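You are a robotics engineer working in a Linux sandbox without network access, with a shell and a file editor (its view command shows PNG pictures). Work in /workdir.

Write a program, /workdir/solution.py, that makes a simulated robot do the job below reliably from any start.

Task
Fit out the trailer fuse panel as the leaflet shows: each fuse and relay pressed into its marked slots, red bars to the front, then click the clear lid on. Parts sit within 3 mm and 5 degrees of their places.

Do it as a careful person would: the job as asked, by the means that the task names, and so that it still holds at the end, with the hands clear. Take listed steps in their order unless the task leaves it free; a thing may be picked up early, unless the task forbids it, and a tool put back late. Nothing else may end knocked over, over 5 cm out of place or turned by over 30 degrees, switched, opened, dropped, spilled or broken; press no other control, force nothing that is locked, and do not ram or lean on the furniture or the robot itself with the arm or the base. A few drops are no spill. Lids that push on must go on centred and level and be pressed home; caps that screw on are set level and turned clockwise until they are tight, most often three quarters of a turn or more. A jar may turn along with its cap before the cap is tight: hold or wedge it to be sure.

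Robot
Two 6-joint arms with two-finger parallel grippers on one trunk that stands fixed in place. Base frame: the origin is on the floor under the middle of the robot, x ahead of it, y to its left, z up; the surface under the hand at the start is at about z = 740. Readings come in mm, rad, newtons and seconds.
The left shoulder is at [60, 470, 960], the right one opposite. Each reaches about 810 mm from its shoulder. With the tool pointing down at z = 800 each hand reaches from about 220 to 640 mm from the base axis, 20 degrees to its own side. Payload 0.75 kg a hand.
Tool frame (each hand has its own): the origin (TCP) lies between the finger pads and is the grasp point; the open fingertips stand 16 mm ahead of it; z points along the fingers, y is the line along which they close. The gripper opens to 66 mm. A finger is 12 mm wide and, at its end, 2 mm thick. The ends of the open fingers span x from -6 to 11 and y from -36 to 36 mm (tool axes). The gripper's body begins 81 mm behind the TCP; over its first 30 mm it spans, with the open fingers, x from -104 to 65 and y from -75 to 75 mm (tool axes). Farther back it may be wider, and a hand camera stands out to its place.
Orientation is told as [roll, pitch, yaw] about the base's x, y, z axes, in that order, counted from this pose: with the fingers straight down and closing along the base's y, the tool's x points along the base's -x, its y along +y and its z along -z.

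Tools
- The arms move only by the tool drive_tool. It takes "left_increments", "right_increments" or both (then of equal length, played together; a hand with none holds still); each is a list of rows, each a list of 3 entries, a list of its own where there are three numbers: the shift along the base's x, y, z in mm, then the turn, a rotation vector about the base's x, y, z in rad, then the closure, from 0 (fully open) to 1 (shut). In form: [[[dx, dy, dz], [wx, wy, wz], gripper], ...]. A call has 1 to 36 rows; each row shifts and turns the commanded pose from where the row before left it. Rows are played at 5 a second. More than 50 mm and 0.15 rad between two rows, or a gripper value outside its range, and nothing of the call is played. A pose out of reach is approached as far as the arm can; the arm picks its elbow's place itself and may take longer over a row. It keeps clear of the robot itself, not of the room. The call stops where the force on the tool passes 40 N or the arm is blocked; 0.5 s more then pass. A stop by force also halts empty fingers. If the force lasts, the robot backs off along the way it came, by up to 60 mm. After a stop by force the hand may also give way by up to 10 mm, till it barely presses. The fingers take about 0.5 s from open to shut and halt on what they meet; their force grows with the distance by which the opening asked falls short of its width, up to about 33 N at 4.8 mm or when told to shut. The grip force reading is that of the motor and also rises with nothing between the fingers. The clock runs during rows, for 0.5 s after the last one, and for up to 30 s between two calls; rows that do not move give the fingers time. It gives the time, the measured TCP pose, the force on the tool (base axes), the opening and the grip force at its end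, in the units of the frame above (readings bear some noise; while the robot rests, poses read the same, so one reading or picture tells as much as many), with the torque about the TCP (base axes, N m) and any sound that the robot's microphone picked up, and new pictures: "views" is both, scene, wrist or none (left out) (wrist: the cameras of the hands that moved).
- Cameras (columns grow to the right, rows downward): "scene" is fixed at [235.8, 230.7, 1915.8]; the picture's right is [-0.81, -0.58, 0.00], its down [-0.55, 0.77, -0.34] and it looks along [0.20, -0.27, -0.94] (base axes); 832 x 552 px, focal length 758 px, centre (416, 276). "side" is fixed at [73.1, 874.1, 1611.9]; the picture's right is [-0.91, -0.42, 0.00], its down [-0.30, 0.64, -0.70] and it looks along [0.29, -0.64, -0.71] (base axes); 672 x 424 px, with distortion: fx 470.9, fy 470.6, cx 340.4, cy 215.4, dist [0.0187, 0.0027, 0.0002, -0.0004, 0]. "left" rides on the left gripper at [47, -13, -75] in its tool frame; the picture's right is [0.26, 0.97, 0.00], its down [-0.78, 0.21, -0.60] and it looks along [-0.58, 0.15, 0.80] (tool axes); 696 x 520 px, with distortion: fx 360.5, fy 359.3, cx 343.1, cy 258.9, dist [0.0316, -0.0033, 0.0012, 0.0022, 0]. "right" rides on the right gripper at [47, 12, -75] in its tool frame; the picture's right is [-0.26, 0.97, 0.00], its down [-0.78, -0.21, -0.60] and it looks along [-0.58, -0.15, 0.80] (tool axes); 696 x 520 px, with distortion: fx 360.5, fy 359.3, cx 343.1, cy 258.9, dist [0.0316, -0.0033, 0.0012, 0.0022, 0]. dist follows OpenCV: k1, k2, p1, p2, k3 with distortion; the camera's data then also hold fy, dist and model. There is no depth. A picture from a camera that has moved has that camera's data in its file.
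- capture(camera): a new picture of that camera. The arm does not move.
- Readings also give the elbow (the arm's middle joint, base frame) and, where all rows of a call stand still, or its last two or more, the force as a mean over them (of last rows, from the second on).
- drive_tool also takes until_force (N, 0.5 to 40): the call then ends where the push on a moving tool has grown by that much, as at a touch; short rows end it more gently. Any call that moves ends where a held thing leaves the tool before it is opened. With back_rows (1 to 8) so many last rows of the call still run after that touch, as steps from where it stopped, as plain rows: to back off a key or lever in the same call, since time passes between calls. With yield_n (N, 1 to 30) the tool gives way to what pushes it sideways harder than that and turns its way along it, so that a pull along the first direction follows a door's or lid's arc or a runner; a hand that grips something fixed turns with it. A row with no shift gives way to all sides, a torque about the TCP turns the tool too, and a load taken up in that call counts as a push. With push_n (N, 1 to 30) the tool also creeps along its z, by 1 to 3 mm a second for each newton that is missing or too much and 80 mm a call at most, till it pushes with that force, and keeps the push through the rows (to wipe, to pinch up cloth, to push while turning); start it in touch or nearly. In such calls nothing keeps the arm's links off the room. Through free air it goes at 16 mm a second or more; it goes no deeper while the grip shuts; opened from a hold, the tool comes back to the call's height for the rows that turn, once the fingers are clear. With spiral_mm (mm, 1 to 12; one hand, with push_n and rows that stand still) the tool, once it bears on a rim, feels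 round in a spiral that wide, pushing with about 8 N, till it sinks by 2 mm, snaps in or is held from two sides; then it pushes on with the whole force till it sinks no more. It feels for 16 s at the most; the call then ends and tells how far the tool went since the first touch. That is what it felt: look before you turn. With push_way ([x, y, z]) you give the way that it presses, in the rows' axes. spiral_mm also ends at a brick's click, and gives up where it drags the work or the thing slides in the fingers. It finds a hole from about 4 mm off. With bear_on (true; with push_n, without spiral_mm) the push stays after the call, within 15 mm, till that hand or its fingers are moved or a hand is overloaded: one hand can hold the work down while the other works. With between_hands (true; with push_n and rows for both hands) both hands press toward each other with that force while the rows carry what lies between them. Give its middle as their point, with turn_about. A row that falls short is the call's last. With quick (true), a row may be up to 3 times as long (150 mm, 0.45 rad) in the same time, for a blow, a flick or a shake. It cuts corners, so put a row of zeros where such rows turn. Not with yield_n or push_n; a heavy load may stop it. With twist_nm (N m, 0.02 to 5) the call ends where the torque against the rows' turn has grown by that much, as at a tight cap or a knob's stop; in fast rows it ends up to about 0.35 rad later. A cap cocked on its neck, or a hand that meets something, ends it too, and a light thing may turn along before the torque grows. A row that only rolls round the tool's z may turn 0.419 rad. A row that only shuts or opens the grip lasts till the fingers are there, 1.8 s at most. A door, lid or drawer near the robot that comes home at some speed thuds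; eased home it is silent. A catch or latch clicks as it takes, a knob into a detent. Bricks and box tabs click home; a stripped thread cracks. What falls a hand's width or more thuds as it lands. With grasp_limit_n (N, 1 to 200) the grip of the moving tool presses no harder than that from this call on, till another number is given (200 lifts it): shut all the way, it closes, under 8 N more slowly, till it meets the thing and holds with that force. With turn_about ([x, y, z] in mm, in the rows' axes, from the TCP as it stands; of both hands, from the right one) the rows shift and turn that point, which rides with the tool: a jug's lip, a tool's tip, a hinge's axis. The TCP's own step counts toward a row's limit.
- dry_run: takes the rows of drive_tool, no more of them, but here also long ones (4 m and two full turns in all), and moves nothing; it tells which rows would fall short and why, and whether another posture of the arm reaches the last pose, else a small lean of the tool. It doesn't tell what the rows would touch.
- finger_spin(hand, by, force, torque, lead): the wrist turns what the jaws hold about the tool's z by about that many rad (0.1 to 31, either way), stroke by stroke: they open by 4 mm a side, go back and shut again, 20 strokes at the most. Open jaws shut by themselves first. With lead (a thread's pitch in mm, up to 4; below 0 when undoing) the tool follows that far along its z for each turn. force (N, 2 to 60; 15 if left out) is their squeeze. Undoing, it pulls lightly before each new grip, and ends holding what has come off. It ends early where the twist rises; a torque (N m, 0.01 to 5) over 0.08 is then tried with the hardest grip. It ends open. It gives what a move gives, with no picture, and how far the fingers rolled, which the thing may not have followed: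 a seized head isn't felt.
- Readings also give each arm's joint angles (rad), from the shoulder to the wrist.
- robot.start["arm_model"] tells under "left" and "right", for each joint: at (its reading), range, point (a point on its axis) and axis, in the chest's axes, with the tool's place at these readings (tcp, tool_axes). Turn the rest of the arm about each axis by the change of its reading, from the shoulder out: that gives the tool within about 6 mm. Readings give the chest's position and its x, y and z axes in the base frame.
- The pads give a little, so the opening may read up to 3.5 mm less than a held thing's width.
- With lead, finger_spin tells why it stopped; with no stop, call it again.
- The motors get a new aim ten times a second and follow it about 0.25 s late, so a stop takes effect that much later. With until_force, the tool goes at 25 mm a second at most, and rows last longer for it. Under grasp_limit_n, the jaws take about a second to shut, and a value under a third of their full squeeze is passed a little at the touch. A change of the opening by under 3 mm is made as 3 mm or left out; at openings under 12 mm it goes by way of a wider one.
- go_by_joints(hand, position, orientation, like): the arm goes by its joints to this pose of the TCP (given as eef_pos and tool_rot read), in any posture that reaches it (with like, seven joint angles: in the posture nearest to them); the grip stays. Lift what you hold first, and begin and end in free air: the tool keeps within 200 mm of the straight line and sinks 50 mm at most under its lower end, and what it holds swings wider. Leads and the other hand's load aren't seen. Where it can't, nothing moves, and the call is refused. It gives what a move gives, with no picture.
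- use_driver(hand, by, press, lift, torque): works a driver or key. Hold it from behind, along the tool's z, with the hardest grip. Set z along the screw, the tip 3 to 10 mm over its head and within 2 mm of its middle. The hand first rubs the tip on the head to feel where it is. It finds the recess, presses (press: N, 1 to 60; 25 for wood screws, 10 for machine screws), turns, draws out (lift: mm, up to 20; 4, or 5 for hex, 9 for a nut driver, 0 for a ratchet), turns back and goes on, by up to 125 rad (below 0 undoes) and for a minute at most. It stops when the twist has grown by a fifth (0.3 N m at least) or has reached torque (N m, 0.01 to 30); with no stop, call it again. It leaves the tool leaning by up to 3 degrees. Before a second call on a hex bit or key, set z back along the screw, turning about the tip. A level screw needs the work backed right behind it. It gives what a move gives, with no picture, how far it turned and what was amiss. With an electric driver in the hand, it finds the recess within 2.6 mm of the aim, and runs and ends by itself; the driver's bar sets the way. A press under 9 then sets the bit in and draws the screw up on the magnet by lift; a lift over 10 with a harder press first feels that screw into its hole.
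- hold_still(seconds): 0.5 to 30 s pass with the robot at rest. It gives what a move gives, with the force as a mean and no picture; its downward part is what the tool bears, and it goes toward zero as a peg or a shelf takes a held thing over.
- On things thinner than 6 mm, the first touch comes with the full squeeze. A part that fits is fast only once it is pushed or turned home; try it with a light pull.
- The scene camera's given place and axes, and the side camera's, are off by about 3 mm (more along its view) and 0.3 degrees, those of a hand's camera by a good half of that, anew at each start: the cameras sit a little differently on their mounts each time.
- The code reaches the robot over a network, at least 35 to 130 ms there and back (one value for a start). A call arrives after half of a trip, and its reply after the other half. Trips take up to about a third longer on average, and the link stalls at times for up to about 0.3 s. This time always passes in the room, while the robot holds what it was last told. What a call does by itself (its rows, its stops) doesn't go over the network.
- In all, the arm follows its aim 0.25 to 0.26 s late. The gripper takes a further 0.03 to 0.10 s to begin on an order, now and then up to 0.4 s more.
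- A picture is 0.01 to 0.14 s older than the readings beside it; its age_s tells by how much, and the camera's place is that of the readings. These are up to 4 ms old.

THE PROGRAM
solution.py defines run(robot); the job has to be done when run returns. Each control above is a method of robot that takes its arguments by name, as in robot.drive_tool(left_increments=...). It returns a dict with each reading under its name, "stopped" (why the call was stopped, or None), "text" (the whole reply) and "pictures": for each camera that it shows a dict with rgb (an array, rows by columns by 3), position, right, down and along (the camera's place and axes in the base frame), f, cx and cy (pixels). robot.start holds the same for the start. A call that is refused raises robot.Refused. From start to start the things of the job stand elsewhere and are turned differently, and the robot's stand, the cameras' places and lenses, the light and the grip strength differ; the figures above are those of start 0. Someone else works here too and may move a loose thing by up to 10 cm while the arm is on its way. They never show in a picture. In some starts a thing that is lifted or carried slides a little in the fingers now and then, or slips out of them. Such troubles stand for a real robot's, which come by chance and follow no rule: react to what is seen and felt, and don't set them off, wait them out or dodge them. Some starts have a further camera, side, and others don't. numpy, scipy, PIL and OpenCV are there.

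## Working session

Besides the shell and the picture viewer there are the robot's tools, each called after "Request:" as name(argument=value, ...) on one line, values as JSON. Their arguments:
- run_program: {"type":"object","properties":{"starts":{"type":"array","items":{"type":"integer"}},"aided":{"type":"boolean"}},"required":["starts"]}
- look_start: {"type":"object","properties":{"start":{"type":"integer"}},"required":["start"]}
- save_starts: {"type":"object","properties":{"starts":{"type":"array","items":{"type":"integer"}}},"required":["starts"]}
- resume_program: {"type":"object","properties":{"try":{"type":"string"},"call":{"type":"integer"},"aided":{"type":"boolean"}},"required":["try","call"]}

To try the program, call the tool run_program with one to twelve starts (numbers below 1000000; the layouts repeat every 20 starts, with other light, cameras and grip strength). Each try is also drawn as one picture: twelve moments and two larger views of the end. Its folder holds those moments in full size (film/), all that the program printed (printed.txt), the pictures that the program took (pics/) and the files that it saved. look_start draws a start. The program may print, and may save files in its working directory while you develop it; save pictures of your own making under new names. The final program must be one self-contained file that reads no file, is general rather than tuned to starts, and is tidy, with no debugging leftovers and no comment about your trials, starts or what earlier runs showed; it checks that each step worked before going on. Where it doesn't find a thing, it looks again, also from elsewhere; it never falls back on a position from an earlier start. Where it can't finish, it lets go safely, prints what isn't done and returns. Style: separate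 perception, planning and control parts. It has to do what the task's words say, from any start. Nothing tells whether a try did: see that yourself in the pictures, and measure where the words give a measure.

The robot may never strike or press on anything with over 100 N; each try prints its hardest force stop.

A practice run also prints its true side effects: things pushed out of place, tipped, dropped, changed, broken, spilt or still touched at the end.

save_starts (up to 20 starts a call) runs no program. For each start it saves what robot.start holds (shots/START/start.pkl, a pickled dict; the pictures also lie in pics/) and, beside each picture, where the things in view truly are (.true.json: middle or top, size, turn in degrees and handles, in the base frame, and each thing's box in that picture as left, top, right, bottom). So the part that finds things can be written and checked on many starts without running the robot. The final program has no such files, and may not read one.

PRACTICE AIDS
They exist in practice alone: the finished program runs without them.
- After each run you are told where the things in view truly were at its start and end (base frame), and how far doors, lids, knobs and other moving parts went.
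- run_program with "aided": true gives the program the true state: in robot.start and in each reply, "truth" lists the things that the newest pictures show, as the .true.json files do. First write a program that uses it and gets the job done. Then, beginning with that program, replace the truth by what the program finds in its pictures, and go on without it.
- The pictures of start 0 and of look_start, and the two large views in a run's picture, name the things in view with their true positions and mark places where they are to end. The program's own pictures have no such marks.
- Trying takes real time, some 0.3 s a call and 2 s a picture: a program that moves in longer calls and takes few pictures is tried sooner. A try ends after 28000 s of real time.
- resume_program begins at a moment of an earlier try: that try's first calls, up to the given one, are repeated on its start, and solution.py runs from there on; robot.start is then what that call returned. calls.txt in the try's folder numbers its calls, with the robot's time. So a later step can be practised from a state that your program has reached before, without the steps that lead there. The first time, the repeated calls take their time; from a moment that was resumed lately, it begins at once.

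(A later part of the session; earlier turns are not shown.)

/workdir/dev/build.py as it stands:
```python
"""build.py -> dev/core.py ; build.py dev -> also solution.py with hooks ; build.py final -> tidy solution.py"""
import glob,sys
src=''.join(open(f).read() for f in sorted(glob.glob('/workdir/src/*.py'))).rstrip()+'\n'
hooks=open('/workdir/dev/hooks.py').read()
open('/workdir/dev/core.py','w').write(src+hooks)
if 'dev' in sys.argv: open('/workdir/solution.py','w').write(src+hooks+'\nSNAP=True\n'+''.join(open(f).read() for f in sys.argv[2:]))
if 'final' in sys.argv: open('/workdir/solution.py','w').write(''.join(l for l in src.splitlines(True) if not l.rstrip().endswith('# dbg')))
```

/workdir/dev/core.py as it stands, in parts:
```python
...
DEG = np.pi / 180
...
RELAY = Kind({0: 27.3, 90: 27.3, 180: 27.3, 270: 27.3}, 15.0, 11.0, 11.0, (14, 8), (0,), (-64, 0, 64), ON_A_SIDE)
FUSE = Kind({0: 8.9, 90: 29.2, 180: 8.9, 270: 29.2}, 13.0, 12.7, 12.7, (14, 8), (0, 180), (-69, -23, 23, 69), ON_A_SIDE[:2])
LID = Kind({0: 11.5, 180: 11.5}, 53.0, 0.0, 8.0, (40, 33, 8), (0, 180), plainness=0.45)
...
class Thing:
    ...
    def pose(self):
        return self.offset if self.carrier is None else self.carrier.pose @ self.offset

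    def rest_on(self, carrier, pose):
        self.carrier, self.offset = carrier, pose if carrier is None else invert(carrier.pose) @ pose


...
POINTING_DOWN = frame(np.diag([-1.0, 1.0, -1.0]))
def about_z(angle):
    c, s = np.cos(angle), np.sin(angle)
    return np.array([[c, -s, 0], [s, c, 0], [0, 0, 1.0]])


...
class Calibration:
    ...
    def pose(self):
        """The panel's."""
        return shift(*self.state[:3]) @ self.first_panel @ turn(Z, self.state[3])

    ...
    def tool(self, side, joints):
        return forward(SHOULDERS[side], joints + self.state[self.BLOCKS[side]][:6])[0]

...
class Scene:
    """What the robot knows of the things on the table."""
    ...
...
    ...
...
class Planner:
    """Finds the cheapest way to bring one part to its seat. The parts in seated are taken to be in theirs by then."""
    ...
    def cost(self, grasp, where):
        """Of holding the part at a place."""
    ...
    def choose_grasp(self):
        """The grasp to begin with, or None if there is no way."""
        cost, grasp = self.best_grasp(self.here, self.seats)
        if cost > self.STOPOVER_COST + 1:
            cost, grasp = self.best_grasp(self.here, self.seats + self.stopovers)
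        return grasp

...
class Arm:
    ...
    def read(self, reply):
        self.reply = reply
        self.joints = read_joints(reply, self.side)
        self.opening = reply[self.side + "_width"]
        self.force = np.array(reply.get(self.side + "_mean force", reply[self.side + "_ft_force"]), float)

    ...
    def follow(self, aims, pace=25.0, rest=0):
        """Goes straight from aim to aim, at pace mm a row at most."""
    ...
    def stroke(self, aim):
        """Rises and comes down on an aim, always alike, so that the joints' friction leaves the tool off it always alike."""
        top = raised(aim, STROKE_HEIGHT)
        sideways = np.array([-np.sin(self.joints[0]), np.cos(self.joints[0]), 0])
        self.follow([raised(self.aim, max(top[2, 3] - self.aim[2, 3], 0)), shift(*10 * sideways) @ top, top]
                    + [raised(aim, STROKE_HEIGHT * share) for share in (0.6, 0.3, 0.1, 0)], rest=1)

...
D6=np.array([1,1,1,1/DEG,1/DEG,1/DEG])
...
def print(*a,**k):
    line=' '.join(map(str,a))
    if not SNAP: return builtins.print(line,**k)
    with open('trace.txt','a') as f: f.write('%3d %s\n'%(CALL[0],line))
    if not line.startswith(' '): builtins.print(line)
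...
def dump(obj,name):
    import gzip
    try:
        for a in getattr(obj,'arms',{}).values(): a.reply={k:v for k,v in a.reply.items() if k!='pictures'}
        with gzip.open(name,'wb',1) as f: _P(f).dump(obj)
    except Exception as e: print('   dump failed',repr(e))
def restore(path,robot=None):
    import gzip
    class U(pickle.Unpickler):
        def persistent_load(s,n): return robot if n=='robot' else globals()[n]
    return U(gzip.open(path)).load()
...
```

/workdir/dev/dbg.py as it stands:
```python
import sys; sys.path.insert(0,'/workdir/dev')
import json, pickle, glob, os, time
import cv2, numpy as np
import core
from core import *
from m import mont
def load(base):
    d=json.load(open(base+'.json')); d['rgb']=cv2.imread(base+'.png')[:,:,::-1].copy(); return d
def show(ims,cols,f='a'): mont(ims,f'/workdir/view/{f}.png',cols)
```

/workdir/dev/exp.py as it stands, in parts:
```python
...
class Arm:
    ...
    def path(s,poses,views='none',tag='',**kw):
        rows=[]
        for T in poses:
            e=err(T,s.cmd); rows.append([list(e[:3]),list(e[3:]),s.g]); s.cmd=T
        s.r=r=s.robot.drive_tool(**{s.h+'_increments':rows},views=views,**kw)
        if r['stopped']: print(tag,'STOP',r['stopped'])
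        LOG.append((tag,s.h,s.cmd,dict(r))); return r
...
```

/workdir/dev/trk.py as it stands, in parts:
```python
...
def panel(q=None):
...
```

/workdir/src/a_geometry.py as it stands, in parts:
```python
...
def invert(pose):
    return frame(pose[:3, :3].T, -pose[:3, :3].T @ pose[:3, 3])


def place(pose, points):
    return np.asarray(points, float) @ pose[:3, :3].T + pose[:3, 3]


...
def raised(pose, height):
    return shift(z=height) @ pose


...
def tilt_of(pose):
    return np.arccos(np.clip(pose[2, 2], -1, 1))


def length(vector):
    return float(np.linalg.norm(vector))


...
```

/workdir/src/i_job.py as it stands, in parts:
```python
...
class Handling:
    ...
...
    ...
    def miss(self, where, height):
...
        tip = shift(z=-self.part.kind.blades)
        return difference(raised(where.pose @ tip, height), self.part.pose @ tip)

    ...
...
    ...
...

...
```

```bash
            self.lid.offset = self.lid.offset if pose is None else pose
        self.find_missing(view)

    def find_missing(self, view):
        """Looks in a wide view for what has not been found yet."""
        if self.panel.offset is None:
            self.calibration.first_panel = find_panel(view)
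            if self.calibration.first_panel is None:
                return
            self.panel.offset = np.eye(4)
            self.leaflet.offset = find_leaflet(view, self.panel.pose)
        for kind, block in self.blocks.items():
            if block.offset is None:
                parts = [part for part in self.parts if part.kind is kind]
                block.offset, pockets = find_block(view, self.panel.pose, parts)
                for part, pocket in zip(parts, pockets):
                    part.carrier, part.offset = block, pocket
        if self.lid.offset is None:
            self.lid.offset = find_lid(view, self.lid, self.panel.pose)

    def hiding_places(self, part):
        """Clouds of poses among which to seek a lost part, the likeliest first."""
        view, middle, count = self.overview, part.shape.middle, 24000
        if part.kind is LID:
            for pose in (part.pose, find_lid(view, part, self.panel.pose)):
                if pose is not None:
                    fallen = np.repeat([raised(pose, TABLE_HEIGHT + 18 - pose[2, 3])], count, axis=0)
                    yield scattered(fallen, middle, (22, 22, 12), (0.15, 0.15, 0.2), self.random)
            return
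        attitudes = [turn(Z, yaw * DEG) @ attitude @ shift(z=-12)
                     for yaw in range(0, 360, 5) for attitude in (np.eye(4), turn(X, np.pi), *ON_A_SIDE)]
        for pixel in [*traces(self.orderly_view, view, part), view.project(place(part.pose, middle))]:
            poses = self.random.choice(attitudes, count)
            poses[:, :3, 3] += np.linspace(*(view.on_level(pixel, TABLE_HEIGHT + height) for height in (2, 55)), count)
            yield scattered(poses, middle, 5, self.random.choice([0.03, 0.03, 0.3], (count, 1)), self.random)

    def recognise(self, views, part, poses):
        """Seeks a lost part near these poses, in views from several sides."""
        score, pose = narrow_down([*views, self.overview], part.shape, poses, 2 if part.kind is LID else 1, self.random)
        print('   recognise', round(score, 2), pose[:3, 3], round(tilt_of(pose) / DEG))  # dbg
        for view in views: snap(view, [(part.shape, pose)], 'seek%d' % views.index(view))  # dbg
        taken = part.kind is not LID and any(length(place(other.pose, other.shape.middle) - place(pose, part.shape.middle)) < 10
                                             for other in self.parts if other.kind is part.kind and other is not part)
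        if score > 0.35 and not taken:
            on_panel = PANEL_HULL[-1].distance(place(invert(self.panel.pose), pose[:3, 3])) < 3
            part.rest_on(self.panel if on_panel else None, pose)
            part.lost = False

'''+s[b:]
a=s.index('    def locate(self, view, part, doubt):')
s=s[:a]+'''    def locate(self, view, part, doubt):
        """Measures where a resting part is in a hand's view; doubt is how far off its known place may well be."""
        guess, size = part.pose, length(part.hull[0].corners[0, :2])
        tilt = 0.008 if tilt_of(guess) < 2 * DEG else 0.03
        spread = [doubt, doubt, 0.8 if part.carrier is not None else 1.5, tilt, tilt, 0.015 + 0.1 * doubt / size]
        screens = [screen for screen in self.screens(part) if doubt < 3 or screen[0] is BLOCK]
        match = find(view, part.shape, guess, spread, screens, guess[:3, :3])
        print('   locate', round(match.share, 2), match.count, to_vector(invert(guess) @ match.pose) * D6)  # dbg
        snap(view, [(part.shape, match.pose)], 'locate', guess)  # dbg
        if match.share < part.kind.plainness:
            raise Trouble(f"{part.name} is not where it was")
        if part.carrier in self.blocks.values():
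            part.carrier.offset = shift(*(match.pose - guess)[:2, 3]) @ part.carrier.pose
        part.rest_on(part.carrier, match.pose)

    def identify(self, view, part):
        """Locates a part before it is taken, and makes sure that it is the right one, the right way round."""
        guess = part.pose
        self.locate(view, part, 7)
        if part.carrier in self.blocks.values() and length((part.pose - guess)[:2, 3]) > 7 + 3 * len(part.failed_grasps):
            raise Trouble(f"{part.carrier.name} has been moved")
        if part.kind is RELAY and tilt_of(part.pose) < 20 * DEG and not shows_red_bar(view, part):
            raise Trouble(f"the red bar of {part.name} is not where it was")

    def measure_hold(self, view, part, as_taken):
        """Measures how a part sits in the hand, given its pose in the camera's frame when it was taken. Gives how far it has sunk.

        It can slide and turn only in the plane of the pads, and mostly slides up or down.
        """
        guess = view.pose @ as_taken
        across = unit(np.cross(part.carrier.pose[:3, 1], Z))
        axes = np.array([across, np.cross(Z, across), Z]) @ guess[:3, :3]
        for pitch, allowance in ((0.02, 0), (0.1, 0.1)):
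            match = find(view, part.shape, guess, [2.5, 1.5, 6, 0.007, pitch, 0.007], self.screens(part), axes)
            print('   hold', round(match.share, 2), match.count, to_vector(invert(guess) @ match.pose) * D6)  # dbg
            snap(view, [(part.shape, match.pose)], 'hold', guess)  # dbg
            if match.share >= part.kind.plainness - allowance:
                part.rest_on(part.carrier, match.pose)
                return guess[2, 3] - match.pose[2, 3]
        raise Trouble(f"{part.name} has moved in the fingers")


'''
s=s.replace("        self.dbg_room = room  # dbg\n","")
open('src/f_scene.py','w').write(s)

sub('src/g_planning.py',
('''        self.points = np.vstack([place(pose, solid.outline) for solid, pose in bodies])
        self.planes = np.array([solid.planes @ invert(pose) for solid, pose in bodies])
''','''        self.points = np.vstack([np.empty((0, 3)), *(place(pose, solid.outline) for solid, pose in bodies)])
        self.planes = np.reshape([solid.planes @ invert(pose) for solid, pose in bodies], (-1, 6, 4))
'''),
(".max(axis=1).min()\n",".max(axis=1).min(initial=np.inf)\n"),
("        if obstacles is None or min(","        if min("),
('''def viewpoints(side, panel, obstacles, count):
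    """Poses from which a hand's camera sees the panel, in postures as unlike one another as can be."""''','''def viewpoints(side, target, obstacles, count, nearest):
    """Poses from which a hand's camera sees a point, in postures as unlike one another as can be."""'''),
('''        for distance in (90, 130, 170, 210, 250):
            target = place(panel, (-40 if side == "left" else 40, 0, 0))
''','''        for distance in range(nearest, nearest + 161, 40):
'''),
("    wrists = np.array([inverse","    if len(poses) < count:\n        return []\n    wrists = np.array([inverse"),
('''        self.grasps = [Grasp(side, hand_pose((0, 0, part.kind.hold + higher), yaw * DEG, lean * DEG) @ shift(-3, 0, -8), width,
                             ((lean - 20) / 35) ** 2 + 0.15 * higher)
                       for side in SIDES for yaw, width in part.kind.widths.items() for lean in LEANS
                       for higher in ((0,) if part.kind is LID else (0, 4))]
''','''        self.fallen = part.kind is not LID and tilt_of(part.pose) > 20 * DEG
        self.grasps = list(self.all_grasps())
'''),
('''    def cost(self, grasp, where):
''','''    def all_grasps(self):
        """Each has a cost for leaning, for taking little of the part, and for being like one that has failed."""
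        kind = self.part.kind
        leans = sorted({*range(-165, 181, 15), *LEANS}) if self.fallen else LEANS
        reaches = ((0, 8), (0, 4), (0, 1), (0, -1)) if self.fallen else ((0, 8),) if kind is LID else ((0, 8), (4, 8))
        for side, (yaw, width), lean, (higher, depth) in itertools.product(SIDES, kind.widths.items(), leans, reaches):
            tool = hand_pose((0, 0, kind.hold + higher), yaw * DEG, lean * DEG) @ shift(-3, 0, depth - 16)
            failures = sum(failed.side == side and length(difference(failed.tool, tool)[3:]) < 8 * DEG
                           for failed in self.part.failed_grasps)
            yield Grasp(side, tool, width, min(((lean - 20) / 35) ** 2, 4) + 0.15 * higher + 0.2 * (8 - depth) + 0.7 * failures)

    def cost(self, grasp, where):
'''),
('''            places = [Place(scene.panel, pose, True) for other in spare for pose in yawed(other.seat, FUSE.ways_round)]
        else:
            spots = [(None, spot) for spot in self.free_spots()]
            if part.kind is RELAY:
                spots += [(scene.panel, shift(*spot)) for spot in BARE_PANEL_SPOTS]
            places = [Place(carrier, pose) for carrier, spot in spots for pose in yawed(raised(spot, part.kind.blades), range(0, 360, 30))]
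''','''            places = [Place(scene.panel, pose, True) for other in spare for pose in yawed(other.seat, FUSE.ways_round)]
        else:
            places = self.flat_places(None, self.free_spots, [np.eye(4)])
        if part.kind is RELAY:
            places += self.flat_places(scene.panel, [shift(*spot) for spot in BARE_PANEL_SPOTS], [np.eye(4)])
        if self.fallen:
            places += self.flat_places(None, self.free_spots[:3], part.kind.lying)
'''),
('"""A fuse stands loosely in another\'s slots, a relay on its blades, and the lid on the table."""','"""A fuse stands loosely in another\'s slots, a relay on its blades, the lid on the table; a fallen part may lie."""'),
('''    def free_spots(self):
''','''    def flat_places(self, carrier, spots, attitudes):
        corners = np.vstack([solid.corners for solid in self.part.hull])
        return [Place(carrier, pose @ raised(attitude, -place(attitude, corners)[:, 2].min()))
                for spot in spots for pose in yawed(spot, range(0, 360, 30)) for attitude in attitudes]

    @cached_property
    def free_spots(self):
'''),
('''        return min(choices, key=lambda choice: choice[0])
''','''        return min(choices, key=lambda choice: choice[0], default=(np.inf, None))
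'''),
('''        return where if cost < np.inf else None

''','''        return where if cost < np.inf else None

    def any_place(self, grasp):
        """A place on the table at which to be rid of the part that is held so, or None."""
        places = self.flat_places(None, self.free_spots, [np.eye(4), *self.part.kind.lying])
        return min((where for where in places if self.cost(grasp, where) < np.inf), key=lambda where: self.cost(grasp, where), default=None)

'''))
sub('src/h_arm.py',
('''            self.read(self.robot.drive_tool(**{self.side + "_increments": rows}, views=views))
''','''            try:
                self.read(self.robot.drive_tool(**{self.side + "_increments": rows}, views=views))
            except self.robot.Refused as refusal:
                self.aim = read_pose(self.reply, self.side)
                raise Trouble(f"a move of the {self.side} arm was refused: {refusal}") from None
'''))
E
cat > src/i_job.py <<'E'
# ======================================================================================================================
# Control: the job
# ======================================================================================================================
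class Handling:
    """Takes one part with one hand and puts it in one place."""

    # Force in N, and degrees by which the part is rocked under it.
    FIRM_PUSHES = ((1, 0), (3, 0), (6, 0), (10, 0), (14, 0), (18, 0), (21, 0), (24, 0), (18, 3), (18, -3), (27, 0), (21, 5), (21, -5))
    LIGHT_PUSHES = tuple((force, 0) for force in range(1, 7))
    TRIES_WITH_ONE_GRASP = 4

    def __init__(self, scene, arm, planner, grasp):
        self.scene, self.arm, self.planner, self.grasp = scene, arm, planner, grasp
        self.part, self.obstacles = planner.part, planner.obstacles
        self.as_taken = None  # the part's pose in the camera's frame
        self.farther = 0.0  # how much farther from the camera the held part is felt to be than it looks
        self.tries = 0

    @property
    def holding(self):
        return self.part.carrier is self.arm

    def carry_out(self):
        """Brings the part to its seat, or to a stopover on the way there."""
        self.tries += 1
        if not self.holding:
            self.pick()
        where = self.stuck_in()
        if where is None:
            self.arm.rise(45)
            where = self.choose_place()
            if where.slotted:
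                self.enter(where, self.take_aim(where, [self.part.kind.travel + height for height in self.part.kind.hovers]))
            else:
                self.set_down(where, self.take_aim(where, (20, 12)))
        if where.slotted:
            self.push_home(where)
        self.let_go(where.carrier, where.pose if where.slotted else self.part.pose)
        self.check_place(where)

    def pick(self):
        arm, part, tool = self.arm, self.part, self.grasp.tool
        self.reach_round(self.hover())
        arm.grip(0)
        print('   shut', arm.opening, arm.force)  # dbg
        if not arm.holds(self.grasp.width):
            raise Trouble(f"the fingers missed {part.name}")
        in_plane = difference(invert(arm.pose) @ part.pose, invert(tool)) * (1, 0, 1, 0, 1, 0)
        part.carrier, part.offset = arm, advance(invert(tool), in_plane)
        self.as_taken = invert(arm.calibration.mount(arm.side)) @ part.offset

    def hover(self):
        """Looks at the part from close above it. Gives the aim that would bring the fingers round it."""
        arm, part, tool = self.arm, self.part, self.grasp.tool
        goal = part.pose @ tool
        arm.grip(self.obstacles.opening(goal, self.grasp.width))
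        hover = shift(*-22 * goal[:2, 2], 36) @ goal
        arm.travel(raised(hover, STROKE_HEIGHT), self.obstacles)
        aim = arm.aim_for(hover)
        for gain in (1, 0.6):
            arm.stroke(aim)
            aim = advance(aim, gain * difference(hover, arm.pose))
        self.scene.identify(arm.look(), part)
        return advance(aim, difference(part.pose @ tool, hover))

    def reach_round(self, aim):
        arm, part, tool = self.arm, self.part, self.grasp.tool
        held_up = False
        for _ in range(6):
            arm.stroke(aim)
            if length((part.pose @ tool - arm.pose)[:3, 3]) < 2:
                self.scene.locate(arm.look(), part, 0.8)
            error = difference(part.pose @ tool, arm.pose)
            print('   reach', error * D6, arm.force)  # dbg
            if length(error[:3]) < 2:
                return
            if held_up and error[2] < -2.5:
                break
            aim, held_up = advance(aim, 0.7 * error), error[2] < -2.5
        raise Trouble(f"the fingers don't get round {part.name}")

    def stuck_in(self):
        """The seat in which the held part sticks, or None if it is free."""
        for seat in self.planner.seats:
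            miss = self.miss(seat, 0)
            if length(miss[:2]) < 4 and miss[2] > -6 and length(miss[3:]) < 0.2 and not self.comes_out():
                return seat
        return None

    def comes_out(self):
        """Pulls lightly at the held part."""
        arm = self.arm
        aim, start = arm.aim, arm.pose
        for force in (0, 4, 8, 12):
            arm.follow([arm.pressing(raised(aim, 8), -force, start[:3, 3])], 4, rest=2)
            print('   pull', force, arm.pose[2, 3] - start[2, 3], arm.force)  # dbg
            if arm.pose[2, 3] - start[2, 3] > 3:
                return True
        arm.follow([aim], 6, rest=2)
        return False

    def choose_place(self):
        """A lid that has sunk in the fingers goes back to the table, to be taken anew."""
        part, planner = self.part, self.planner
        sunk = self.measure_hold(self.arm.look())
        if sunk > 8 and part.kind is LID and planner.here.pose[2, 3] < TABLE_HEIGHT + 3:
            return planner.here
        where = planner.choose_place(self.as_held())
        if where is None:
            raise Trouble(f"{part.name} can't be put anywhere as it is held")
        print('   place', where.final, to_vector(where.offset) * D6)  # dbg
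        return where

    def as_held(self):
        return Grasp(self.arm.side, invert(self.part.offset), self.grasp.width)

    def sight_line(self):
        return unit((self.part.pose - self.arm.camera)[:3, 3])

    def measure_hold(self, view):
        sunk = self.scene.measure_hold(view, self.part, self.as_taken)
        self.part.rest_on(self.arm, shift(*self.farther * self.sight_line()) @ self.part.pose)
        return sunk

    def miss(self, where, height):
        """Shift and turn that would bring the part's blades to a height above their place."""
        tip = shift(z=-self.part.kind.blades)
        return difference(raised(where.pose @ tip, height), self.part.pose @ tip)

    def corrected(self, aim, miss):
        tip = self.part.offset @ shift(z=-self.part.kind.blades)
        return advance(aim @ tip, miss) @ invert(tip)

    def look(self, where):
        """A view that is tied to the panel, if the place is on it."""
        view = self.arm.look()
        if where.carrier is self.scene.panel:
            self.scene.see_panel(self.arm, view)
        return view

    def approach(self, where, height):
        """Travels to above a place. Gives a first aim for it."""
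        goal = where.pose @ invert(self.part.offset)
        self.arm.travel(raised(goal, height + STROKE_HEIGHT), self.obstacles)
        return self.arm.aim_for(goal)

    def take_aim(self, where, heights):
        """Hovers over a place at falling heights. Gives the aim that would put the part there."""
        aim, gain = self.approach(where, heights[0]), 1.0
        for height in heights:
            self.arm.stroke(raised(aim, height))
            self.measure_hold(self.look(where))
            print('   hover', self.miss(where, height) * D6)  # dbg
            aim, gain = self.corrected(aim, gain * self.miss(where, height)), 0.7
        return aim

    def enter(self, where, aim):
        """Comes down lightly again and again, each time aiming better, until the part has gone in a little way."""
        arm, travel = self.arm, self.part.kind.travel
        aim = raised(aim, travel - 3.5)
        near_misses, lowest = 0, aim[2, 3] - 10
        for attempt in range(16):
            arm.stroke(aim)
            print('   peck', self.miss(where, travel) * D6, arm.force)  # dbg
            if 0.7 < self.miss(where, travel)[2] < 2:
                arm.follow([raised(arm.aim, -4)], 2, rest=1)
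                print('   sink', self.miss(where, travel) * D6, arm.force)  # dbg
            if self.miss(where, travel)[2] >= 2:
                self.measure_hold(self.look(where))
                if self.miss(where, travel)[2] > 1.5:
                    return
            elif attempt % 2 == 0:
                self.measure_hold(self.look(where))
            miss = self.miss(where, travel)
            near_misses += length(miss[:2]) < 0.7
            spiral = 0.5 * np.sqrt(max(near_misses - 2, 0)) * np.array([np.cos(2.4 * near_misses), np.sin(2.4 * near_misses)])
            lower = max(miss[2] - 2, lowest - aim[2, 3]) if miss[2] < -0.6 else 0
            aim = self.corrected(aim, np.r_[0.5 * (miss[:2] + spiral), lower, 0.3 * miss[3:]])
        self.stands_on_rim(where)

    def stands_on_rim(self, where):
        """Ends a try. The height at which the part stands tells how far from the camera it is."""
        self.farther += np.clip(self.miss(where, self.part.kind.travel)[2] / min(self.sight_line()[2], -0.4), -4, 4)
        raise Trouble(f"{self.part.name} doesn't go in")

    def push_home(self, where):
        """Pushes harder step by step until the part clicks; at a stopover, lightly until it stands."""
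        arm, start = self.arm, self.arm.pose
        aim, arm.clicked = arm.aim, False
        for force, rock in self.FIRM_PUSHES if where.final else self.LIGHT_PUSHES:
            unloaded = raised(aim, arm.pose[2, 3] - start[2, 3])
            rocked = self.corrected(raised(unloaded, -3), np.r_[0, 0, 0, rock * DEG * arm.pose[:3, 1]])
            arm.follow([arm.pressing(rocked, force, self.part.pose[:3, 3])], 3, rest=2)
            print('   push', force, rock, self.miss(where, 0) * D6, arm.force)  # dbg
            to_go = -self.miss(where, 0)[2]
            if arm.clicked or (to_go > 6 and force > 10) or (to_go < 1 and not where.final):
                break
        arm.follow([raised(aim, arm.pose[2, 3] - start[2, 3])], 6, rest=2)
        print('   eased', self.miss(where, 0) * D6, arm.force)  # dbg
        if to_go > 6 and not arm.clicked:
            self.stands_on_rim(where)
        if where.final and not arm.clicked and self.comes_out():
            raise Trouble(f"{self.part.name} doesn't click home")

    def set_down(self, where, aim, height=3):
        """Creeps down from a height until the part stands."""
        self.arm.stroke(raised(aim, height))
        for _ in range(7 + height // 2):
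            level = self.part.pose[2, 3]
            self.arm.follow([raised(self.arm.aim, -2.5)], 2, rest=1)
            print('   lower', self.miss(where, 0) * D6, self.arm.force)  # dbg
            if level - self.part.pose[2, 3] < 0.5 and self.miss(where, 0)[2] > -1.5:
                break

    def let_go(self, carrier, pose):
        self.part.rest_on(carrier, pose)
        self.arm.grip(self.obstacles.opening(self.arm.pose, self.grasp.width))
        self.arm.rise(35)

    def check_place(self, where):
        """Checks that the part has stayed where it was put."""
        part = self.part
        self.scene.locate(self.look(where), part, 1.3)
        error = difference(part.pose, where.pose)
        print('   left at', error * D6)  # dbg
        if where.final:
            if length(error[:3]) > 2.8 or length(error[3:]) > 4.5 * DEG:
                raise Trouble(f"{part.name} doesn't sit in its place")
            part.offset, part.fast = where.offset, True

    def recover(self, for_good=False):
        """After a failed try: keeps the part in the hand if that is worth another one, and else frees the hand."""
        arm, part = self.arm, self.part
        if self.holding and arm.holds(self.grasp.width):
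            if self.tries < self.TRIES_WITH_ONE_GRASP and not for_good:
                return
            self.put_aside()
        else:
            part.lost = self.holding or len(part.failed_grasps) > 0
            if arm.closure == 1:
                self.let_go(None if self.holding else part.carrier, part.pose)
            arm.rise(30)
        part.failed_grasps.append(self.grasp)

    def put_aside(self):
        """Sets the held part down on the table, by feel; one that sticks in its seat is left there."""
        part = self.part
        if self.stuck_in():
            return self.let_go(self.scene.panel, part.pose)
        self.arm.rise(45)
        where = self.planner.any_place(self.as_held()) or self.planner.here
        self.set_down(where, self.approach(where, 12), 12)
        self.let_go(None, part.pose)
        part.lost = True


class Job:
    TRIES, MOVES_PER_PART = 12, 6
    TABLE_MIDDLE = np.array([400, 0, TABLE_HEIGHT])

    def __init__(self, robot):
        self.robot = robot
        self.scene = Scene(Calibration(robot.start))
        self.arms = {side: Arm(robot, side, self.scene.calibration) for side in SIDES}
        self.handling = None

    def work(self):
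        self.persist(self.get_bearings)
        for kind in (RELAY, FUSE, LID):
            while parts := [part for part in self.scene.parts if part.kind is kind and not part.fast]:
                self.persist(self.fit_one, parts)

    def persist(self, step, *arguments):
        for _ in range(self.TRIES - 1):
            try:
                return step(*arguments)
            except Trouble as trouble:
                print(f"Trying again, since {trouble}.")
        return step(*arguments)

    def wind_up(self):
        """Frees the hands and draws them back."""
        with suppress(Trouble):
            if self.handling:
                self.handling.recover(for_good=True)
        for arm in self.arms.values():
            with suppress(Trouble):
                self.rest(arm)

    def rest(self, arm):
        if length((arm.aim - REST_POSES[arm.side])[:3, 3]) > 40:
            arm.travel(REST_POSES[arm.side], Obstacles(self.scene))

    def views_of(self, arm, target, count, nearest):
        """A hand's views of a point from several sides."""
        obstacles = Obstacles(self.scene)
        for pose in viewpoints(arm.side, target, obstacles, count, nearest):
            arm.travel(pose, obstacles)
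            yield arm.look()
        self.rest(arm)

    def survey(self):
        for arm in self.arms.values():
            self.rest(arm)
        self.scene.survey(self.robot.capture(camera="scene")["pictures"]["scene"])

    def get_bearings(self):
        """Finds all things, with the hands' cameras if need be, and learns how each hand's readings err."""
        scene = self.scene
        self.survey()
        for arm in self.arms.values():
            if scene.panel in scene.missing():
                self.look_out(arm)
        if scene.panel in scene.missing():
            raise Trouble("the panel is not in view")
        for arm in self.arms.values():
            near_end = place(scene.panel.pose, (-40 if arm.side == "left" else 40, 0, 0))
            if sum(scene.see_panel(arm, view) for view in self.views_of(arm, near_end, 4, 90)) < 2:
                raise Trouble(f"the {arm.side} hand's camera doesn't make out the panel")
        for arm in self.arms.values():
            if scene.missing():
                self.look_out(arm)
        if scene.missing():
            raise Trouble(f"{scene.missing()[0].name} is not in view")

    def look_out(self, arm):
        own_side = self.TABLE_MIDDLE + 0.2 * arm.shoulder[1] * Y
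        for view in self.views_of(arm, own_side, 3, 280):
            self.scene.find_missing(view)

    def seek(self, part):
        """Looks from close by at each place where a lost part may be."""
        for poses in self.scene.hiding_places(part):
            target = raised(poses, 60 if part.kind is LID else 0)[:, :3, 3].mean(axis=0)
            for arm in sorted(self.arms.values(), key=lambda arm: length(arm.shoulder - target)):
                if views := list(self.views_of(arm, target, 3, 90)):
                    self.scene.recognise(views, part, poses)
                    break
            if not part.lost:
                return
        raise Trouble(f"{part.name} is not to be seen")

    def prepare(self, parts):
        """Chooses which part to take next, and how."""
        self.survey()
        for part in parts:
            if part.lost:
                self.seek(part)
        part = next_part(self.scene, sorted(parts, key=lambda part: part.carrier in self.scene.blocks.values()))
        planner = Planner(self.scene, part)
        grasp = planner.choose_grasp()
        if grasp is None:
            part.lost = part.carrier is None
            raise Trouble(f"no hand can bring {part.name} to its place")
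        print('  ==', part.name, grasp.side, to_vector(grasp.tool @ POINTING_DOWN) * D6)  # dbg
        return Handling(self.scene, self.arms[grasp.side], planner, grasp)

    def fit_one(self, parts):
        """Moves parts until one more of them is fast. A handling that is left over has had a failed try."""
        if self.handling:
            self.handling.recover()
        for _ in range(self.MOVES_PER_PART):
            if not (self.handling and self.handling.holding):
                self.handling = None
                self.handling = self.prepare(parts)
            self.handling.carry_out()
            self.handling = None
            if any(part.fast for part in parts):
                return
        raise Trouble("the stopovers lead nowhere")


def run(robot):
    job = Job(robot)
    try:
        job.work()
    except Trouble as trouble:
        print(f"Stopped, since {trouble}.")
    job.wind_up()
    undone = [part.name for part in job.scene.parts if not part.fast]
    print("Not fitted: " + ", ".join(undone) + "." if undone else "All relays, fuses and the lid are fitted.")
E
python3 - <<'E'
s=open('/workdir/src/h_arm.py').read()
s=s.replace('''    def play(self, aims''','''    @property
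    def camera(self):
        return self.pose @ self.calibration.mount(self.side)

    def play(self, aims''').replace('View(self.reply["pictures"][self.side], self.pose @ self.calibration.mount(self.side))','View(self.reply["pictures"][self.side], self.camera)')
open('/workdir/src/h_arm.py','w').write(s)
s=open('/workdir/dev/hooks.py').read()
s=s[:s.index("if 'Job' in globals():")]+'''def yaw_of(pose): return np.arctan2(pose[1,0],pose[0,0])
if 'Job' in globals():
    _persist=Job.persist
    def _pers(s,step,*a):
        def wrapped(*a):
            try: return step(*a)
            except Trouble:
                if SNAP: dump(s,'state%03d.pkl'%CALL[0])
                raise
        return _persist(s,wrapped,*a)
    Job.persist=_pers
'''
open('/workdir/dev/hooks.py','w').write(s)
E
python3 dev/build.py; cat dev/t44d.py
```

```text
from sc import *
from multiprocessing import Pool
def desc(g):
    R=(g.tool@POINTING_DOWN); lean=-np.arcsin(-R[2,0])/DEG; return '%s%d/%d%s'%(g.side[0].upper(),round(yaw_of(R)/DEG)%360,round(lean),'h' if place(g.tool,(3,0,8))[2]>16 and g.width!=11.5 else '')
```

```bash
cd /workdir && python3 - <<'E'
s=open('src/i_job.py').read()
old=s[s.index('    def set_down('):s.index('    def let_go(')]
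new='''    def set_down(self, where, aim, height=3):
        """Creeps down from a height until the part stands."""
        self.arm.stroke(raised(aim, height))
        stalls = 0
        for _ in range(8 + height // 2):
            level = self.part.pose[2, 3]
            self.arm.follow([raised(self.arm.aim, -2.5)], 2, rest=1)
            print('   lower', self.miss(where, 0) * D6, self.arm.force)  # dbg
            stalls = stalls + 1 if level - self.part.pose[2, 3] < 0.5 else 0
            if stalls >= (1 if self.miss(where, 0)[2] > -1.5 else 4):
                break

'''
open('src/i_job.py','w').write(s.replace(old,new))
E
python3 dev/build.py
cat > dev/t68.py <<'E'
from dbg import *
from multiprocessing import Pool
core.print=lambda *a,**k:None
import builtins
def desc(g):
    R=(g.tool@POINTING_DOWN)[:3,:3]; yaw=np.arctan2(-R[0,1],R[1,1]); Q=about_z(-yaw)@R; lean=-np.arctan2(Q[0,2],Q[0,0])
    return '%s%d/%d d%.0f'%(g.side[0].upper(),round(yaw/DEG)%360,round(lean/DEG),place(invert(g.tool),(0,0,13 if g.width!=27.3 else 15))[2]*-1+16)
def scene_of(s,k):
    D=restore(f'runs/032_start{s}/drop{k}.pkl'); O=D['scene']; S=Scene(O.calibration); S.panel.offset=np.eye(4); S.leaflet.offset=O.leaflet.offset
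    for kind in S.blocks: S.blocks[kind].offset=O.blocks[kind].offset
    for i,(p,q) in enumerate(zip(S.parts,O.parts)):
        if i<k: p.carrier,p.offset,p.fast=S.panel,p.seat,True
        elif i==k: p.offset,p.lost=D['last'],True
        else: p.carrier,p.offset=S.blocks.get(p.kind),q.offset
    S.overview,S.orderly_view=D['after'],D['before']
    return S,D
def one(a):
    s,k=a; f=f'dev/scenes/found{s}_{k}.pkl'; t0=time.time(); S,D=scene_of(s,k); part=S.parts[k]; c=np.array(D['truth']['centre'])
    if os.path.exists(f) and len(sys.argv)<3: pose=pickle.load(open(f,'rb')); part.rest_on(None,pose); part.lost=False
    else:
        for poses in S.hiding_places(part):
            if length(poses[:,:2,3].mean(0)-c[:2])<60:
                S.recognise(D['views'],part,poses)
                if not part.lost: break
        if part.lost: return '%d %d lost'%a
        pickle.dump(part.pose,open(f,'wb'))
    out='%d %d err %s tilt %.0f/%d z %d %.0fs '%(s,k,(place(part.pose,(0,0,{RELAY:7.5,FUSE:4.45,LID:29.6}[part.kind]))-c).round(),tilt_of(part.pose)/DEG,D['truth'].get('tilt',0),c[2],time.time()-t0); t0=time.time()
    for hop in range(5):
        P=Planner(S,part); g=P.choose_grasp(); pl=g and P.choose_place(g)
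        if pl is None: out+='FAIL(%d can pick)'%sum(P.cost(g,P.here)<np.inf for g in P.grasps); break
        out+='%s(%.1f)%s'%(desc(g),P.cost(g,P.here)+P.cost(g,pl),'' if pl.final else '>slot ' if pl.slotted else '>[%d %d t%d] '%(*pl.pose[:2,3],round(tilt_of(pl.pose)/DEG)))
        part.carrier,part.offset=pl.carrier,pl.offset
        if pl.final: break
    return out+' %.0fs'%(time.time()-t0)
if __name__=='__main__':
    with Pool(2) as p:
        for r in p.imap(one,[(s,k) for s in (21,24,27,32) for k in eval(sys.argv[1])]): builtins.print(r,flush=True)
E
time OMP_NUM_THREADS=1 python3 dev/t68.py "range(8)" new
```

```text
21 0 err [-2. -6.  0.] tilt 91/90 z 754 8s R90/75 d-1(2.9)>[435 -85 t0] R90/20 d8(0.0) 35s
21 1 err [-1. -4.  0.] tilt 90/90 z 754 8s FAIL(0 can pick) 35s
21 2 err [ 0. -7.  2.] tilt 93/90 z 754 7s R270/60 d8(3.7)>[436 -47 t0] R90/10 d8(0.1) 36s
21 3 err [ 2. -5.  1.] tilt 87/88 z 764 6s L270/75 d-1(0.0)>[260 -15 t90] R270/50 d-1(2.2)>slot R0/10 d8(0.0) 24s
21 4 err [ 0. -5.  0.] tilt 87/88 z 774 6s FAIL(0 can pick) 11s
21 5 err [ 1. -4.  1.] tilt 92/88 z 744 6s FAIL(0 can pick) 10s
21 6 err [ 3. -6.  2.] tilt 103/104 z 749 6s L90/105 d-1(0.2)>[260 114 t90] L90/50 d-1(3.7) 16s
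21 7 err [ 1. -4. -1.] tilt 14/15 z 784 18s R0/10 d-31(0.1) 0s
24 0 err [2. 1. 1.] tilt 89/90 z 784 7s R270/60 d8(0.8)>[436 -17 t0] R180/20 d8(0.0) 37s
24 1 err [ 1. -1. -0.] tilt 2/0 z 759 7s R180/30 d8(0.3) 0s
24 2 err [ 3.  1. -1.] tilt 90/90 z 754 7s R90/55 d8(2.4)>[436 20 t0] L90/20 d8(0.0) 38s
24 3 err [1. 1. 1.] tilt 178/180 z 757 6s FAIL(6 can pick) 11s
24 4 err [2. 1. 0.] tilt 112/118 z 752 6s FAIL(0 can pick) 10s
24 5 err [1. 1. 1.] tilt 88/88 z 774 6s L270/75 d-1(0.2)>[261 140 t90] L270/50 d-1(2.6)>slot L0/10 d8(0.0) 20s
24 6 err [ 3.  0. -0.] tilt 89/88 z 744 6s L90/50 d-1(5.9) 9s
24 7 err [1. 1. 0.] tilt 20/19 z 792 19s R180/20 d-30(0.1) 0s
27 0 err [ 0. -0. -0.] tilt 2/0 z 789 7s R90/20 d8(0.0) 0s
27 1 err [ 1. -0. -1.] tilt 88/90 z 754 7s R180/75 d-1(2.5) 41s
27 2 err [ 1.  1. -1.] tilt 91/90 z 754 7s R180/60 d8(1.0)>[430 -179 t0] R180/20 d8(0.0) 42s
27 3 err [0. 2. 0.] tilt 87/88 z 774 6s FAIL(0 can pick) 11s
27 4 err [1. 1. 1.] tilt 90/88 z 774 6s L270/40 d-1(6.7) 11s
27 5 err [ 1. -0. -1.] tilt 89/89 z 747 6s FAIL(0 can pick) 9s
27 6 err [1. 0. 0.] tilt 90/88 z 764 6s L90/-40 d-1(7.1) 9s
27 7 err [0. 0. 0.] tilt 20/20 z 794 18s R0/0 d-32(0.0) 0s
32 0 err [-1. -0. -1.] tilt 2/0 z 789 7s R90/20 d8(0.0) 0s
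32 1 err [-0.  2. -2.] tilt 90/90 z 754 7s R270/60 d4(2.1)>[259 -160 t0] R90/20 d8(0.0) 42s
32 2 lost
32 3 err [ 0. -1.  1.] tilt 89/88 z 744 6s R90/-90 d1(0.1)>[259 -160 t90] R270/50 d-1(2.4)>slot R0/20 d8(0.4) 23s
32 4 err [-0. -1. -1.] tilt 84/84 z 774 6s FAIL(0 can pick) 11s
32 5 err [ 0. -1. -1.] tilt 88/88 z 774 6s FAIL(0 can pick) 10s
32 6 err [-1. -0. -0.] tilt 85/88 z 744 6s L270/75 d-1(0.8)>[259 99 t90] R270/50 d-1(3.9) 19s
32 7 err [ 0. -1. -1.] tilt 16/17 z 790 18s R180/20 d-30(0.0) 0s
real	6m29.246s
user	12m36.396s
sys	0m8.832s
```

```bash
cd /workdir && python3 dev/build.py dev && cat > dev/judge.py <<'E'
"""judge.py RUN: one line a start, from the last truth of an aided run's log"""
import sys,glob,pickle,re,numpy as np
for d in sorted(glob.glob('/workdir/runs/%s_*'%sys.argv[1]),key=lambda d:int(d.split('start')[-1])):
    L=open(d+'/trace.txt').read().split('\n')
    print(d.split('/')[-1],[l[:90] for l in L if 'Trying' in l or 'Stopped' in l or 'Not fitted' in l], 'moves',sum('==' in l for l in L),'pecks',sum('peck' in l for l in L),
      'min hold %.2f'%min([float(l.split()[2]) for l in L if ' hold ' in l] or [0]),'min locate %.2f'%min([float(l.split()[2]) for l in L if ' locate ' in l] or [0]),
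      'scores',[round(float(l.split()[-1]),2) for l in L if 'score' in l or 'merit' in l],'no panel',sum('panel None' in l for l in L))
E
```

```text
(no output)
```

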